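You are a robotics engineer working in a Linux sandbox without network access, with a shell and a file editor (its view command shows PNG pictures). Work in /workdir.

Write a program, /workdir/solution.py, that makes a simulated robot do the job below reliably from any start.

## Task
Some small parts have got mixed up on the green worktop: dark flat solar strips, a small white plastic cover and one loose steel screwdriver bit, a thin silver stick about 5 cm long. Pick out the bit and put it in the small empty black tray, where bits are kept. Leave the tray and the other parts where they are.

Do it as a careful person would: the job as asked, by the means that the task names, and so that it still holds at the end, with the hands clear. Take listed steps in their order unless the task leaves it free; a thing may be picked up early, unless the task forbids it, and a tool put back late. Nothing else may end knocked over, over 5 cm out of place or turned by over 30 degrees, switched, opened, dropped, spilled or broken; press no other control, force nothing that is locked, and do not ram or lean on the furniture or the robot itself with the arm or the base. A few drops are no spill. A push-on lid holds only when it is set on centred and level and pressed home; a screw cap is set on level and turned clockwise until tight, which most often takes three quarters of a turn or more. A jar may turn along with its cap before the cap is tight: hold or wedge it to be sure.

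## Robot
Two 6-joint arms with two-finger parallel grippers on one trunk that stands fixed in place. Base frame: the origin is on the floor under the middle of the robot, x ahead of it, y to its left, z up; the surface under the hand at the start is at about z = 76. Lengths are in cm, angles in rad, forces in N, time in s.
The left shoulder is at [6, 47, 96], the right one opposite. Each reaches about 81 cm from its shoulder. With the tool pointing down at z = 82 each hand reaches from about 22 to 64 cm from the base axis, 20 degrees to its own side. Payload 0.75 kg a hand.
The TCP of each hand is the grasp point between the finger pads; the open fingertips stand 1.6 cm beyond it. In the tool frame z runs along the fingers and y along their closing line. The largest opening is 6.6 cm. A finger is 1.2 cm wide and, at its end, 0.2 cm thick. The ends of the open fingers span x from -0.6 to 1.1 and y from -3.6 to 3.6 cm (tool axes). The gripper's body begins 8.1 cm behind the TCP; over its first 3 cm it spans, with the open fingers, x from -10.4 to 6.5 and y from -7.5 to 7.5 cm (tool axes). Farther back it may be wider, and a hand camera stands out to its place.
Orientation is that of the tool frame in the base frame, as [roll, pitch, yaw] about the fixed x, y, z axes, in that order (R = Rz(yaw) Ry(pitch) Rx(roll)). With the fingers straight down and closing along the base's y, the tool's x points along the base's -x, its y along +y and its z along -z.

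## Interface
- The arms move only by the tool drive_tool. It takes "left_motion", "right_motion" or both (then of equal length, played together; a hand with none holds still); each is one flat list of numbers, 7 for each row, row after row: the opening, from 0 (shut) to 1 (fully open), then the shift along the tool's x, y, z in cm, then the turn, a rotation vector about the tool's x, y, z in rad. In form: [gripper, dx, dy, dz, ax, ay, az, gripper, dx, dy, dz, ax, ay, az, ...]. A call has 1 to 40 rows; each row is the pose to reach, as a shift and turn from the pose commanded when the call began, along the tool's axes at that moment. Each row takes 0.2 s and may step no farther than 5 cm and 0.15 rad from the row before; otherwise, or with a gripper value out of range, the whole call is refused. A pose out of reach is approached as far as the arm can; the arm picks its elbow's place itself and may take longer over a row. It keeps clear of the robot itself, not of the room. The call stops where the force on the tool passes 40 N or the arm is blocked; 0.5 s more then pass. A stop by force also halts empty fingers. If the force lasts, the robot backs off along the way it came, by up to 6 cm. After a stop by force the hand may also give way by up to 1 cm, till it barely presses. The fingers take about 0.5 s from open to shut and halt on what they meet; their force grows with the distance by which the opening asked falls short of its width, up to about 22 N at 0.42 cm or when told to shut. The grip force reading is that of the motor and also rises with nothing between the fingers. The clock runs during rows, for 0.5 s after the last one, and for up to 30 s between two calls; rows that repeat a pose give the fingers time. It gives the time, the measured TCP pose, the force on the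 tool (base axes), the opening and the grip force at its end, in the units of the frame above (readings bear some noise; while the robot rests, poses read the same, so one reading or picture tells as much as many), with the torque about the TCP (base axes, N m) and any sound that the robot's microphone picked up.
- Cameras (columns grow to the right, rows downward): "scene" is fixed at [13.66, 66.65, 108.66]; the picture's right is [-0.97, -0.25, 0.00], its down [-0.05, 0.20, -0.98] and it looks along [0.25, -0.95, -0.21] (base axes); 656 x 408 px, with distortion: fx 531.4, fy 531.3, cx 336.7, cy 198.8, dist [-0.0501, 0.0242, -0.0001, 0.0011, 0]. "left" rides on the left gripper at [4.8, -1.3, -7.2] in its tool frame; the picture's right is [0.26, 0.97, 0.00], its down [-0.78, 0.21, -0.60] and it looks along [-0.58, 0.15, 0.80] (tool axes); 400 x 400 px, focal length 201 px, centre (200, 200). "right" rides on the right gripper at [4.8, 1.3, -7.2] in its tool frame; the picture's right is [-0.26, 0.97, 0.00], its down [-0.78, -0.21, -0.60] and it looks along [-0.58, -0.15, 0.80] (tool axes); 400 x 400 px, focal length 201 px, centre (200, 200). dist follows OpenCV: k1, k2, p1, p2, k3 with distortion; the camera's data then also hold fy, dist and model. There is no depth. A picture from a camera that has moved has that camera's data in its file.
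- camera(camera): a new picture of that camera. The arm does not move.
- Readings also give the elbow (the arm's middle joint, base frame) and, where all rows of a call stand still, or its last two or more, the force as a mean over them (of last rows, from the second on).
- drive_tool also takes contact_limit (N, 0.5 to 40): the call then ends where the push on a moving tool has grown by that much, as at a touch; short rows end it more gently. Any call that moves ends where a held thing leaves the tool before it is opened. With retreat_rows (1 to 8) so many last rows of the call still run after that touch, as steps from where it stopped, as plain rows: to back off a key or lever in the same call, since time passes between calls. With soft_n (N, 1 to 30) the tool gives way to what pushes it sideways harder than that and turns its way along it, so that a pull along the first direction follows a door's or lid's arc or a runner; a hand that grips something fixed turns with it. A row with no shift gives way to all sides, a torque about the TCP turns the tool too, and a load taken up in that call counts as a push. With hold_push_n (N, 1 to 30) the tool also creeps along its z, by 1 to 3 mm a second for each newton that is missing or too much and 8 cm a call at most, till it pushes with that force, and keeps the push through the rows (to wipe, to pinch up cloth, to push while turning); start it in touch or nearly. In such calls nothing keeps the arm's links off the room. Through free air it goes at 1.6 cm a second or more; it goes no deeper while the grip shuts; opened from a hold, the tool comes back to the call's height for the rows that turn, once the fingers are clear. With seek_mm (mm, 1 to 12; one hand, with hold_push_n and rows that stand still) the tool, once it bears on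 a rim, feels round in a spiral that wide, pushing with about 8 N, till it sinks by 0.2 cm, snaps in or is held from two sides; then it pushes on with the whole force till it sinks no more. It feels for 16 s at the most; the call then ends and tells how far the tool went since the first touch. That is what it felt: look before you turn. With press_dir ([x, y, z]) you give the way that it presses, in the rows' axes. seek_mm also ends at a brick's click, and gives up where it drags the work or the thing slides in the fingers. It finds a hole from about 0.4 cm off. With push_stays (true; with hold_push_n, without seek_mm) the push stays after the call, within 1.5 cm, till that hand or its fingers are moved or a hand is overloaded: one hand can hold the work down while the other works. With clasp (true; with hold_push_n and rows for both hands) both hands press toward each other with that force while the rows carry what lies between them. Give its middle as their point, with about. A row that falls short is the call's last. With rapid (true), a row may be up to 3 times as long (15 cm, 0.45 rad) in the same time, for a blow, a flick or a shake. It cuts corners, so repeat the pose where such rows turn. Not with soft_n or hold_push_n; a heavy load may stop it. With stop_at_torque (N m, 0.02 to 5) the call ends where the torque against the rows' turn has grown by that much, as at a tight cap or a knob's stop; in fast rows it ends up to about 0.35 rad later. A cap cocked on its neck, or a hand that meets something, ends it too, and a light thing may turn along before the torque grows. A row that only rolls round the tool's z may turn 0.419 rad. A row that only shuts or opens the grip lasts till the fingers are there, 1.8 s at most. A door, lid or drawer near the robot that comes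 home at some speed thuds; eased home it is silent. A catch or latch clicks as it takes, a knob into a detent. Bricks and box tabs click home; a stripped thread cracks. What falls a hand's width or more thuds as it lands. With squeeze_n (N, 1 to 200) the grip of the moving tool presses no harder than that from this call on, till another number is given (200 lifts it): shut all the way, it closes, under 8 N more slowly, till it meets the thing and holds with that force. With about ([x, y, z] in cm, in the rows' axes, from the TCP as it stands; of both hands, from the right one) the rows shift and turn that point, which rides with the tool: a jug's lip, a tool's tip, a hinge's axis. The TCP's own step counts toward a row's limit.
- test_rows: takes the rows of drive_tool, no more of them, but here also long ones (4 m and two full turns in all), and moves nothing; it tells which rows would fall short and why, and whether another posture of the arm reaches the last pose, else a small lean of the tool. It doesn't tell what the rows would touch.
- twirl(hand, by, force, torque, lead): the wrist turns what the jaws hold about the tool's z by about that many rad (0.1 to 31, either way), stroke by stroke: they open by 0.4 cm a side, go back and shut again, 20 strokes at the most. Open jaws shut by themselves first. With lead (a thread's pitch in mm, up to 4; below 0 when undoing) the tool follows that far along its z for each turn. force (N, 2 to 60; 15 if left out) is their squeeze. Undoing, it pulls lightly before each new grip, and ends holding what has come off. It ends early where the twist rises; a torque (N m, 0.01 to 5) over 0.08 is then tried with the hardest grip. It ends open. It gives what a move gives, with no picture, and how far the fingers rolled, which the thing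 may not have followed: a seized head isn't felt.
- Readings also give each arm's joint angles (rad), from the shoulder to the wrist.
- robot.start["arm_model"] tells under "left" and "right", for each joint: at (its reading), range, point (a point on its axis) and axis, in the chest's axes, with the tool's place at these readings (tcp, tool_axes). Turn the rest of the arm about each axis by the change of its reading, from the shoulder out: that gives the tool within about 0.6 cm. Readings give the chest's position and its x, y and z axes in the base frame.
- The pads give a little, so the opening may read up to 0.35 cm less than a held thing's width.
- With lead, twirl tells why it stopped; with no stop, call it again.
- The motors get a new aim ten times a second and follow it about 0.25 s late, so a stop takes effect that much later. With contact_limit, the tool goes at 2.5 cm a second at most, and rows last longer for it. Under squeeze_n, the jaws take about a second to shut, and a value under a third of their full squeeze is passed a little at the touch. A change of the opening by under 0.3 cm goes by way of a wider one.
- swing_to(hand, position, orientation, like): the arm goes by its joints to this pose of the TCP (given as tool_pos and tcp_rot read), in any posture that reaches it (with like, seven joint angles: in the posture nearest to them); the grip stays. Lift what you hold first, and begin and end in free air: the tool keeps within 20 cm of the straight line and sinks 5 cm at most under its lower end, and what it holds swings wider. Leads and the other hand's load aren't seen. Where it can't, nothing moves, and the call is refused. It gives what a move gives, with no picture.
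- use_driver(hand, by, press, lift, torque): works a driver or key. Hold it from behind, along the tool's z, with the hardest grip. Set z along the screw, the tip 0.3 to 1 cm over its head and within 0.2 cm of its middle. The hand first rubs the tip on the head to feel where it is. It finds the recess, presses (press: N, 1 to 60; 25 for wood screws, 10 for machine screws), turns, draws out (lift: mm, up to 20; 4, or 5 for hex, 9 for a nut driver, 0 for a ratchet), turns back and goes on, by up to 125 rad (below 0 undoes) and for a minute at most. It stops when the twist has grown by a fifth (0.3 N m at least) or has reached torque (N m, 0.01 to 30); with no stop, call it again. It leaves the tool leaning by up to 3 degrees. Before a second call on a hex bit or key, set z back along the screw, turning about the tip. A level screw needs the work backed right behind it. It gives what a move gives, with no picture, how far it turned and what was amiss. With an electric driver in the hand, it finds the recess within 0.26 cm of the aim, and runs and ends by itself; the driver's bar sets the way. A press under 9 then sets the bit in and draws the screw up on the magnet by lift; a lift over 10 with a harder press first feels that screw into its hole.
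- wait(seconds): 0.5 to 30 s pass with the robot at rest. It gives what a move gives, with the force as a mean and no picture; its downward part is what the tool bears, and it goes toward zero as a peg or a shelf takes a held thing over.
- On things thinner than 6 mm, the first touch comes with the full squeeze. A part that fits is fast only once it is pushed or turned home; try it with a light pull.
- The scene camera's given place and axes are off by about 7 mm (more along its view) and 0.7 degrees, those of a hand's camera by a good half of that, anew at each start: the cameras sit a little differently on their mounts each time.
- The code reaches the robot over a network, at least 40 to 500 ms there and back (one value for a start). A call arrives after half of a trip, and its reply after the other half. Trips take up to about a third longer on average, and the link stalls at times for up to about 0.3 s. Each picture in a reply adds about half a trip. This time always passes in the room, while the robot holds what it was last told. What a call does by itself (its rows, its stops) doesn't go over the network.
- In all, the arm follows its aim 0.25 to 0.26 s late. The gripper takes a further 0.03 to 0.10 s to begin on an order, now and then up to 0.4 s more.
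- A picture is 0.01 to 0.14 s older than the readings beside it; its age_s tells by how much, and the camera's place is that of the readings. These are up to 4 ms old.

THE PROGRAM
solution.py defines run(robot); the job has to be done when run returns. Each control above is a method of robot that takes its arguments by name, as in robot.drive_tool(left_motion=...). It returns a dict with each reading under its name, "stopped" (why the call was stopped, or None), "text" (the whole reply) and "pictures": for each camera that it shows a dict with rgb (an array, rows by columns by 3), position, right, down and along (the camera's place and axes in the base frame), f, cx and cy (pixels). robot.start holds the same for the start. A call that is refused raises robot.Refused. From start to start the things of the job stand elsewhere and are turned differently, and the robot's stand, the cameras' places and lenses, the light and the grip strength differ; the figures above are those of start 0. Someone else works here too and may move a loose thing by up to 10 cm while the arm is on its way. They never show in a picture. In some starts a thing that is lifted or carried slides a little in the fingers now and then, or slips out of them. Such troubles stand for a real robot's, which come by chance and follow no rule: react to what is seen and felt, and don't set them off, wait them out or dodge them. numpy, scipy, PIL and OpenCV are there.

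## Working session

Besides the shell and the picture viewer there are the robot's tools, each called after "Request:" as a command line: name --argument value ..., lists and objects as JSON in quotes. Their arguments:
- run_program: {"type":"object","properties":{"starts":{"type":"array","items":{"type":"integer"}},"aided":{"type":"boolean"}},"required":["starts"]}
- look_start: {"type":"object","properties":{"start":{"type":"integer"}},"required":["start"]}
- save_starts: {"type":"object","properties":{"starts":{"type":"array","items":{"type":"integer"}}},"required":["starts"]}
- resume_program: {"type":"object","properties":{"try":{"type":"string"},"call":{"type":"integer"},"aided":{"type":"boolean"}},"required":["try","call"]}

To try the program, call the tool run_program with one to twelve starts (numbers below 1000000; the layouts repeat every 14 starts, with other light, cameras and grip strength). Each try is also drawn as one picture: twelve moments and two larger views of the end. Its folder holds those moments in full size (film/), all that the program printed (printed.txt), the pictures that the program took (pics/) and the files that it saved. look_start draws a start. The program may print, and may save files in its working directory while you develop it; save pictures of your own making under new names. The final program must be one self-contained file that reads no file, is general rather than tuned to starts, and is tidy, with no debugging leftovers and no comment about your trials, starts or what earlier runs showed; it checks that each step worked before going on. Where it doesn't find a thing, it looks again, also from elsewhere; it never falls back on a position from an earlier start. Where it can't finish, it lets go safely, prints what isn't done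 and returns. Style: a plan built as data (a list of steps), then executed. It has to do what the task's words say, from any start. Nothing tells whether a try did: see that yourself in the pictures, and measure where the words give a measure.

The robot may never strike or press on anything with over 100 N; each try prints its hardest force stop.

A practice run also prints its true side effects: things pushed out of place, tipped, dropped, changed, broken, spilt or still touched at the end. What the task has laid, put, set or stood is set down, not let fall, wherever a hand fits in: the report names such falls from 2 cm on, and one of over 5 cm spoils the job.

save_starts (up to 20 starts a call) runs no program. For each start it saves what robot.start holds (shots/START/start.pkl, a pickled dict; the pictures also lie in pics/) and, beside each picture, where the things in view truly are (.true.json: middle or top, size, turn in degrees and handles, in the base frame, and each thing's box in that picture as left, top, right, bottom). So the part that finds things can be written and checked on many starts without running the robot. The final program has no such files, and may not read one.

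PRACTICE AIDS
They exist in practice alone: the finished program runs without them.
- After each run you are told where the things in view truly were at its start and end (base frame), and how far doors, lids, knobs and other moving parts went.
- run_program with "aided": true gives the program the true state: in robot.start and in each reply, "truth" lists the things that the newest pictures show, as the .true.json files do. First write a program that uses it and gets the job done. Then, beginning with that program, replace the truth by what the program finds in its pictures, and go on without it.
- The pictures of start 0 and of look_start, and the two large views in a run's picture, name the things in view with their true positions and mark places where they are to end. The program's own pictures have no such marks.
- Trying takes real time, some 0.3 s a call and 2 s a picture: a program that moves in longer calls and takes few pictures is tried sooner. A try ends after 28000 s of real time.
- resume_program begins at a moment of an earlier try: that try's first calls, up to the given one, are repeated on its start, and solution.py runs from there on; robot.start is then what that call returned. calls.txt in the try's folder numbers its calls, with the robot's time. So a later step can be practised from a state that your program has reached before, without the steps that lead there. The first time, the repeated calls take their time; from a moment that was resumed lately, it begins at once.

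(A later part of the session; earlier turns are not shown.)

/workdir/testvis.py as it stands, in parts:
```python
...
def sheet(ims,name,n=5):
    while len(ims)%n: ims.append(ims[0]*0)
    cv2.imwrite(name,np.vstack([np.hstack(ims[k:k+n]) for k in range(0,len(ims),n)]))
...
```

```bash
cd /workdir && cat tgrip.py && ls runs && python tgrip.py 017_start14; cat src/y_griptest.py; cat src/z_dev.py
```

```text
import pickle,sys,numpy as np
from vis import *
np.set_printoptions(suppress=True,precision=2,linewidth=200)
for run in sys.argv[1:]:
    L=pickle.load(open('runs/'+run+'/log.pkl','rb'));print(run);bit=None;out='';prev=1
    for i,e in enumerate(L):
        for k,t in e.get('det',[]):
            if k=='find_bit' and t: 
                if e['step']=='hover' and bit is not None: print('      next seen',bit.local(t['xy']))
                bit=Thing(**t)
        if e['step']=='grip' and e['call']=='drive_tool' and 'side' in e and max(e['kw'][e['side']+'_motion'][::7])<.41 and abs(np.array(e['kw'][e['side']+'_motion']).reshape(-1,7)[:,1:4]).max()<1:
            s=e['side'];r=e['r'];R=Rotation.from_euler('xyz',r[s+'_tcp_rot']).as_matrix();g=np.array(r[s+'_tool_pos'])+R@GRIP_POINT
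            F=(r.get(s+'_mean force') or r[s+'_ft_force']);w=r[s+'_grip_width'];m=np.array(e['kw'][s+'_motion']).reshape(-1,7)
            out+=f"[h{g[2]-76.17:.2f} a{bit.local(g[:2])[1]:.2f} F{F[2]:.0f} w{w:.2f}] "
            if m[-1,0]==0 and prev>0: print('  ',i+1,'OK ' if w>.1 else 'BAD',out[-150:]);out=''
            prev=m[-1,0]
002_start0
003_start1
003_start2
003_start3
006_start0
006_start12
006_start4
007_start1
007_start2
007_start3
007_start5
007_start6
007_start7
008_start1
009_start1
010_start1
011_start10
011_start11
011_start13
011_start5
011_start8
011_start9
012_start14
012_start15
012_start16
012_start17
012_start18
012_start19
012_start20
012_start21
012_start22
012_start23
012_start24
012_start26
013_start1
013_start14
013_start16
013_start4
014_start14
015_start16
016_start1
016_start14
016_start16
016_start28
017_start14
017_start16
017_start28
017_start29
017_start14
      next seen [-0.95  1.4 ]
   24 OK  1.57] [h-0.05 a0.30 F6 w0.98] [h-0.05 a0.28 F10 w1.04] [h-0.05 a0.28 F7 w0.98] [h-0.05 a0.29 F6 w0.67] [h-0.06 a0.22 F6 w0.48] [h0.05 a0.17 F7 w0.22] 
      next seen [0.39 0.62]
   63 OK  ] [h-0.06 a0.12 F8 w0.98] [h-0.06 a0.09 F12 w1.01] [h-0.06 a0.09 F11 w1.01] [h-0.05 a0.03 F6 w0.67] [h-0.06 a-0.02 F6 w0.39] [h-0.06 a-0.02 F6 w0.22] 
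      next seen [-0.72  0.07]
   101 OK  .51] [h-0.05 a0.23 F4 w1.04] [h-0.06 a0.18 F12 w1.09] [h-0.06 a0.20 F8 w1.09] [h-0.07 a0.18 F8 w0.73] [h-0.07 a0.05 F7 w0.45] [h-0.06 a0.09 F5 w0.22] 
      next seen [0.   0.04]
   141 BAD .57] [h-0.05 a0.09 F4 w0.92] [h-0.06 a0.06 F12 w0.98] [h-0.06 a0.06 F9 w0.98] [h-0.06 a0.02 F8 w0.90] [h-0.06 a0.07 F8 w0.56] [h-0.07 a0.07 F7 w0.00] 
      next seen [-0.24 -2.  ]
   163 BAD [h-0.04 a-0.06 F4 w1.04] [h-0.04 a-0.11 F8 w1.09] [h-0.04 a-0.10 F5 w1.06] [h-0.05 a-0.16 F6 w0.70] [h-0.05 a-0.19 F6 w0.42] [h-0.05 a-0.19 F5 w0.00] 
      next seen [-0.18  4.84]
      next seen [ 0.02 -0.02]
   186 OK  .51] [h-0.05 a0.28 F3 w1.01] [h-0.06 a0.26 F10 w1.04] [h-0.06 a0.28 F6 w1.01] [h-0.06 a0.24 F5 w0.67] [h-0.07 a0.17 F5 w0.39] [h-0.04 a0.21 F6 w0.22] 
      next seen [ 0.6  -2.08]
   225 OK  51] [h-0.07 a0.06 F5 w1.04] [h-0.07 a0.04 F9 w1.06] [h-0.06 a0.07 F4 w1.01] [h-0.08 a-0.02 F4 w0.64] [h-0.08 a0.01 F4 w0.45] [h-0.04 a-0.04 F8 w0.22] 
      next seen [0.18 0.34]
   265 OK  [h-0.06 a-0.10 F6 w1.06] [h-0.06 a-0.12 F8 w1.09] [h-0.06 a-0.10 F6 w1.06] [h-0.06 a-0.17 F6 w0.84] [h-0.05 a-0.17 F4 w0.34] [h-0.06 a-0.17 F5 w0.22] 
      next seen [0.1  0.07]
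   306 OK  h-0.07 a-0.19 F5 w1.04] [h-0.08 a-0.20 F11 w1.04] [h-0.07 a-0.20 F8 w1.04] [h-0.05 a-0.30 F5 w0.84] [h-0.06 a-0.32 F4 w0.42] [h-0.06 a-0.34 F4 w0.22] 
      next seen [-0.12  0.31]
   345 OK  [h-0.05 a-0.12 F5 w0.95] [h-0.06 a-0.14 F9 w0.98] [h-0.06 a-0.14 F8 w1.01] [h-0.07 a-0.24 F7 w0.84] [h-0.05 a-0.32 F6 w0.39] [h-0.02 a-0.38 F7 w0.22] 
      next seen [-0.2   0.26]
   385 OK  .60] [h-0.05 a0.04 F7 w1.04] [h-0.05 a0.03 F10 w1.04] [h-0.05 a0.04 F6 w1.01] [h-0.06 a0.05 F8 w0.73] [h-0.06 a0.02 F8 w0.45] [h-0.07 a0.01 F7 w0.22] 


# ======== grip practice
_cycle=[s for s in PLAN if s[0] in("hover","aim at the bit","straddle the bit","touch the worktop","grip","lift")]
def _run(robot):
    job=Job(robot);execute(PLAN[:3],job,3);ok=0;home=None
    for k in range(12):
        try:
            for n,f,*a in _cycle:f(job,*a)
            ok+=1
        except Setback as e:print(k,n,e)
        home=job.pick.xy if home is None else home;job.pick.xy=home;job.free_hands()
    print('grips',ok,'of 12')


# ======== dev logging
import pickle as _pk
np.set_printoptions(suppress=True, precision=2, linewidth=200)
_LOG=[];_TXT=[];_ST={'step':''}
def _p(*a): _TXT.append(' '.join(str(x) for x in a))
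class _Proxy:
    def __init__(s,r): s._r=r;s.start=r.start;s.Refused=r.Refused
    def __getattr__(s,n):
        def f(**k):
            r=getattr(s._r,n)(**k);_ST['r']=r
            if 'time_s' in r:_ST['t']=r['time_s']
            _LOG.append(dict(call=n,kw=k,r=r,step=_ST['step']));return r
        return f
def _wrap(o,n,after):
    f=getattr(o,n) if not isinstance(o,dict) else o[n]
    def g(*a,**k):
        r=f(*a,**k);after(r,*a,**k);return r
    if isinstance(o,dict):o[n]=g
    else:setattr(o,n,g)
def _mv(r,s,grip,attitude=None,pace=None):
    _p('   move',s.side,'#',len(_LOG),'t',_ST['t'],np.array(grip),'err',s.grip-grip,'att',s.attitude,'e',None if attitude is None else s.attitude-attitude,'lag',((s.joints-s.command)*1000).round(),'play',s.play.round(1),'Fz',s.lift_force,'w',s.width,'d %.1f'%s.chain.stretch(s.grip,s.rot))
_wrap(Arm,'move',_mv)
def _dr(r,s,commands):
    _LOG[-1].update(q=s.joints,cmd=s.command,play=s.play,side=s.side,n=len(commands))
    if commands[0] is commands[-1]:_p('      row h %.2f'%s.height,s.grip[:2],'Fz',s.lift_force,'w',s.width)
_wrap(Arm,'drive',_dr)
def _th(n):
    def f(r,v,*a,**k):
        _p('     ',n,None if r is None else (r.xy,round(np.degrees(r.yaw)),'s %.2f L %.1f z %.1f'%(r.score,r.length,r.base_z-76)));_LOG[-1].setdefault('det',[]).append((n,r and dict(vars(r))))
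    return f
for _n in('find_bit','find_tray','measure_tray'):_wrap(globals(),_n,_th(_n))
_wrap(globals(),'held_bit_offset',lambda r,*a:_p('      offset',r))
_wrap(globals(),'free_grip',lambda r,*a:_p('      free',r))
def _lk(r,s):
    _LOG[-1].update(side=s.side,width=s.width,mount=s.mount.place)
    T=_ST['r'].get('truth')
    if T:_p('      truth',[(t['name'],t['centre'],t['yaw']) for t in T if t['name'] in('spare bit','bit box')])
_wrap(Arm,'look',_lk)
def _step(n,f):
    def g(*a):
        _ST['step']=n;_p(n)
        try:f(*a)
        except Setback as e:_p('  SETBACK',e);raise
    return g
PLAN=[(s[0],_step(s[0],s[1]),*s[2:]) for s in PLAN]
_run=run
def run(robot):
    try:_run(_Proxy(robot))
    finally:
        open('dev.txt','w').write('\n'.join(_TXT)+'\n');_pk.dump(_LOG,open('log.pkl','wb'))
```

```bash
cd /workdir && cat dsheet.py; ls runs/017_start14 | head; cat runs/017_start14/printed.txt | head -40
```

```text
import pickle,sys,cv2,numpy as np
from testvis import *
import vis
ims=[]
sel=sys.argv[2].split(',') if len(sys.argv)>2 and sys.argv[2] else None
for run in sys.argv[1].split(','):
  L=pickle.load(open('runs/'+run+'/log.pkl','rb'))
  for i,e in enumerate(L):
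    if e['call']=='camera' and (not sel or any(e['step'].startswith(s) or s==str(i+1) for s in sel)):
        h=e['side'];p=e['r']['pictures'][h];m=Mount(h);m.place=e['mount'];v=View(p,m,e['width'])
        d={n:Thing(**t) for n,t in e.get('det',[]) if t}
        ims.append(draw(p,v,d.get('find_bit'),d.get('find_tray') or d.get('measure_tray'),f"{run.split('t')[-1]} #{i+1} {e['step'][:16]}"))
sheet(ims[:25],'pics/sheet.png')
calls.txt
dev.txt
film
film.png
log.pkl
pics
printed.txt
solution.py
3 grip the fingers did not shut on the bit
4 grip the fingers did not shut on the bit
5 hover the bit has been moved
grips 9 of 12
```

```bash
cd /workdir && sed -n '/# 12[0-9] /,/# 17[0-9] /p' runs/017_start14/dev.txt | head -90; python - <<'E'
import pickle
L=pickle.load(open('runs/017_start14/log.pkl','rb'))
for i in list(range(128,166)):
    e=L[i];r=e['r']
    if e['call']=='drive_tool':
        s=e['side'];print(i+1,e['step'],r['time_s'],r[s+'_grip_width'],r[s+'_grip_force'],r['stopped'],[k for k in r if 'sound' in k], r['text'][:80].replace('\n',' | ') if r['stopped'] else '')
    else: print(i+1,e['step'],e['call'])
E
```

```text
   move left # 121 t 172.3 [38.76  2.19 85.17] err [ 0.   -0.11 -0.22] att [ 0.01 -0.01  0.16] e None lag [-1. 61. 19. -1. -4.  5.] play [ 0. -1. -1.  1.  1. -1.] Fz -8.46 w 1.04 d 54.8
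hover
      row h 9.02 [37.7   2.46] Fz -3.82 w 6.55
   move left # 122 t 173.5 [37.77  2.58 85.17] err [-0.07 -0.12  0.02] att [ 0.01 -0.    0.15] e [-0. -0.  0.] lag [-1. 59.  8.  3. -5.  1.] play [ 1.  -1.   1.  -0.9 -0.4  1. ] Fz -3.82 w 6.55 d 54.2
      find_bit (array([38.5 ,  2.82]), 1, 's 1.00 L 5.0 z 0.0')
      measure_tray (array([46.19,  7.65]), -71, 's 0.71 L 7.5 z -0.1')
      measure_tray (array([46.11,  7.66]), -71, 's 0.69 L 7.5 z -0.0')
      measure_tray (array([46.19,  7.61]), -71, 's 0.71 L 7.5 z -0.1')
      measure_tray (array([46.72,  6.99]), 18, 's 0.40 L 7.5 z -0.7')
      find_tray (array([46.19,  7.61]), -71, 's 0.71 L 7.5 z -0.1')
      free (2.6, 0.0)
aim at the bit
   move left # 124 t 176.8 [38.5   2.82 79.17] err [0.07 0.09 0.18] att [0.01 0.   0.15] e [-0.  0.  0.] lag [ 3. 14.  9.  3.  0. -2.] play [-1.   1.   1.  -1.  -1.   0.9] Fz 4.6 w 2.55 d 53.6
      find_bit (array([38.5 ,  2.67]), 0, 's 1.00 L 5.1 z 0.0')
straddle the bit
   move left # 126 t 178.7 [38.5   2.67 77.07] err [ 0.07 -0.06 -0.  ] att [ 0.01 -0.01  0.15] e [ 0.   -0.01  0.  ] lag [-3. 13. 15.  4. -6.  2.] play [ 0.8  1.   0.5 -1.  -1.   1. ] Fz 4.66 w 2.55 d 53.5
      find_bit (array([38.5 ,  2.61]), 0, 's 1.00 L 5.1 z 0.0')
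touch the worktop
      row h 0.61 [38.58  2.57] Fz 5.13 w 2.55
      row h 0.28 [38.53  2.64] Fz 5.3 w 2.55
      row h 0.04 [38.48  2.66] Fz 4.93 w 2.55
      row h -0.03 [38.49  2.65] Fz 8.52 w 2.55
      row h -0.03 [38.49  2.64] Fz 8.76 w 2.58
grip
      row h -0.03 [38.48  2.64] Fz 6.11 w 2.58
      row h -0.04 [38.48  2.65] Fz 4.64 w 2.07
      row h -0.04 [38.48  2.67] Fz 4.45 w 1.57
      row h -0.05 [38.48  2.71] Fz 4.19 w 0.92
      row h -0.06 [38.5   2.68] Fz 11.82 w 0.98
      row h -0.06 [38.49  2.68] Fz 8.66 w 0.98
      row h -0.06 [38.48  2.64] Fz 8.4 w 0.9
      row h -0.06 [38.48  2.68] Fz 7.69 w 0.56
      row h -0.07 [38.48  2.68] Fz 6.96 w 0.0
      row h -0.04 [38.47  2.63] Fz -0.5 w 1.4
  SETBACK the fingers did not shut on the bit
   move left # 143 t 203.9 [38.47  2.63 85.17] err [-0.34  0.02 -0.05] att [-0.02  0.    0.16] e None lag [  2.  51.  33.  -2. -13.   6.] play [ 0.6 -1.  -1.   1.   1.  -1. ] Fz -8.3 w 1.4 d 54.2
hover
      row h 9.10 [37.99  2.58] Fz -6.68 w 6.61
   move left # 144 t 205.1 [37.77  2.58 85.17] err [ 0.21 -0.    0.1 ] att [ 0.01 -0.    0.15] e [ 0. -0.  0.] lag [ -3.  53.  21.  -0. -11.  -2.] play [ 1.  -1.  -0.2  1.   1.   1. ] Fz -6.68 w 6.61 d 54.3
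      find_bit (array([38.27,  0.61]), 3, 's 0.78 L 5.0 z 0.0')
      measure_tray (array([46.42,  7.62]), -71, 's 0.73 L 7.5 z -0.4')
      measure_tray (array([46.25,  7.6 ]), -71, 's 0.75 L 7.5 z -0.2')
      measure_tray (array([46.4 ,  7.61]), -71, 's 0.74 L 7.5 z -0.4')
      measure_tray None
      find_tray (array([46.25,  7.6 ]), -71, 's 0.75 L 7.5 z -0.2')
      free (2.6, 0.0)
aim at the bit
   move left # 146 t 208.5 [38.27  0.61 79.17] err [ 0.    0.01 -0.15] att [ 0.05 -0.    0.2 ] e [-0. -0.  0.] lag [ -2.  10.  34.   2. -12.   2.] play [ 1.  1. -1. -1. -1.  1.] Fz 3.44 w 2.6 d 54.7
      find_bit (array([38.32,  0.42]), 3, 's 0.81 L 5.1 z 0.0')
straddle the bit
   move left # 148 t 210.4 [38.32  0.42 77.07] err [ 0.05  0.06 -0.05] att [0.05 0.01 0.2 ] e [-0.    0.01  0.  ] lag [-2. 13. 30. -2. -7.  0.] play [ 1.  1. -1. -1. -1.  1.] Fz 4.36 w 2.6 d 55.0
      find_bit (array([38.29,  0.38]), 3, 's 0.88 L 5.1 z 0.0')
touch the worktop
      row h 0.58 [38.37  0.44] Fz 4.82 w 2.6
      row h 0.30 [38.35  0.43] Fz 4.1 w 2.6
      row h 0.11 [38.4   0.37] Fz 5.05 w 2.6
      row h -0.03 [38.39  0.38] Fz 6.55 w 2.63
      row h -0.03 [38.4   0.35] Fz 10.71 w 2.66
grip
      row h -0.03 [38.39  0.37] Fz 4.57 w 2.63
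      row h -0.03 [38.4   0.34] Fz 3.88 w 2.13
      row h -0.04 [38.4   0.32] Fz 4.02 w 1.54
      row h -0.04 [38.4   0.33] Fz 3.86 w 1.04
      row h -0.04 [38.4   0.27] Fz 8.22 w 1.09
      row h -0.04 [38.4   0.28] Fz 4.93 w 1.06
      row h -0.05 [38.4   0.23] Fz 6.31 w 0.7
      row h -0.05 [38.41  0.2 ] Fz 5.65 w 0.42
      row h -0.05 [38.38  0.2 ] Fz 4.61 w 0.0
      row h -0.03 [38.37  0.19] Fz 0.13 w 1.4
  SETBACK the fingers did not shut on the bit
   move left # 165 t 235.5 [38.37  0.19 85.17] err [-0.19 -0.03 -0.03] att [0.05 0.   0.2 ] e None lag [ -1.  54.  33.   1. -15.   5.] play [ 0.7 -1.  -1.   1.   1.  -1. ] Fz -8.29 w 1.4 d 56.0
hover
   move left # 166 t 236.9 [37.45  2.53 85.17] err [0.1  0.04 0.05] att [0.05 0.   0.2 ] e [-0.  0.  0.] lag [ 4. 56. 13.  4. -1. -5.] play [-1.  -1.   1.  -1.  -1.   0.8] Fz -2.73 w 6.61 d 53.7
      find_bit (array([37.86,  5.21]), 1, 's 0.99 L 5.1 z 0.0')
  SETBACK the bit has been moved
hover
      row h 8.99 [37.36  2.57] Fz -4.76 w 6.61
   move left # 168 t 238.6 [37.45  2.53 85.17] err [-0.09  0.05 -0.01] att [ 0.06 -0.    0.2 ] e [ 0.01 -0.   -0.  ] lag [ 2. 52. 19.  4. -4.  2.] play [-0.7 -1.   1.   0.7 -1.   1. ] Fz -4.76 w 6.61 d 53.5
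      find_bit (array([37.89,  5.19]), 2, 's 0.99 L 5.1 z 0.0')
      measure_tray (array([46.35,  7.63]), -71, 's 0.84 L 7.5 z -0.3')
      measure_tray (array([46.28,  7.59]), -70, 's 0.85 L 7.5 z -0.2')
      measure_tray (array([46.29,  7.61]), -71, 's 0.84 L 7.5 z -0.2')
      measure_tray (array([46.63,  7.04]), 19, 's 0.38 L 7.5 z -0.5')
      find_tray (array([46.28,  7.59]), -70, 's 0.85 L 7.5 z -0.2')
      free (2.6, 0.0)
aim at the bit
   move left # 170 t 241.9 [37.89  5.19 79.17] err [ 0.15 -0.23  0.14] att [ 0.02 -0.    0.16] e [-0.01 -0.    0.01] lag [ 6. 11. 14. -7. -7.  8.] play [-1.  1.  1.  1. -1. -1.] Fz 5.19 w 2.6 d 51.4
129 touch the worktop 181.4 2.55 0.0 None [] 
130 touch the worktop 182.7 2.55 0.0 None [] 
131 touch the worktop 183.9 2.55 0.0 None [] 
132 touch the worktop 185.1 2.58 0.0 None [] 
133 grip 186.3 2.58 0.7 None [] 
134 grip 187.8 2.07 0.1 None [] 
135 grip 189.4 1.57 0.0 None [] 
136 grip 191.0 0.92 0.1 None [] 
137 grip 192.3 0.98 1.6 None [] 
138 grip 193.5 0.98 0.8 None [] 
139 grip 194.9 0.9 1.2 None [] 
140 grip 196.5 0.56 0.6 None [] 
141 grip 198.2 0.0 23.1 None [] 
142 grip 200.6 1.4 0.0 None [] 
143 grip 203.9 1.4 0.1 None [] 
144 hover 205.1 6.61 0.1 None [] 
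145 hover camera
146 aim at the bit 208.5 2.6 0.1 None [] 
147 aim at the bit camera
148 straddle the bit 210.4 2.6 0.0 None [] 
149 straddle the bit camera
150 touch the worktop 211.9 2.6 0.1 None [] 
151 touch the worktop 213.1 2.6 0.0 None [] 
152 touch the worktop 214.4 2.6 0.1 None [] 
153 touch the worktop 215.6 2.63 0.5 None [] 
154 touch the worktop 216.8 2.66 2.4 None [] 
155 grip 218.1 2.63 1.0 None [] 
156 grip 219.5 2.13 0.0 None [] 
157 grip 221.2 1.54 0.2 None [] 
158 grip 222.8 1.04 0.2 None [] 
159 grip 224.0 1.09 2.0 None [] 
160 grip 225.2 1.06 0.7 None [] 
161 grip 226.7 0.7 1.7 None [] 
162 grip 228.1 0.42 0.7 None [] 
163 grip 229.7 0.0 25.6 None [] 
164 grip 232.2 1.4 0.1 None [] 
165 grip 235.5 1.4 0.1 None [] 
166 hover 236.9 6.61 0.0 None [] 
```

```bash
cd /workdir && python dsheet.py 017_start14 "straddle,hover" && python -c "
from PIL import Image;print(Image.open('/workdir/pics/sheet.png').size)"
```

```text
(2000, 2000)
```

```bash
cd /workdir && python dsheet.py 017_start14 "127,145,149,167,105,87" && python -c "
from PIL import Image;print(Image.open('/workdir/pics/sheet.png').size)"
```

```text
(2000, 400)
```

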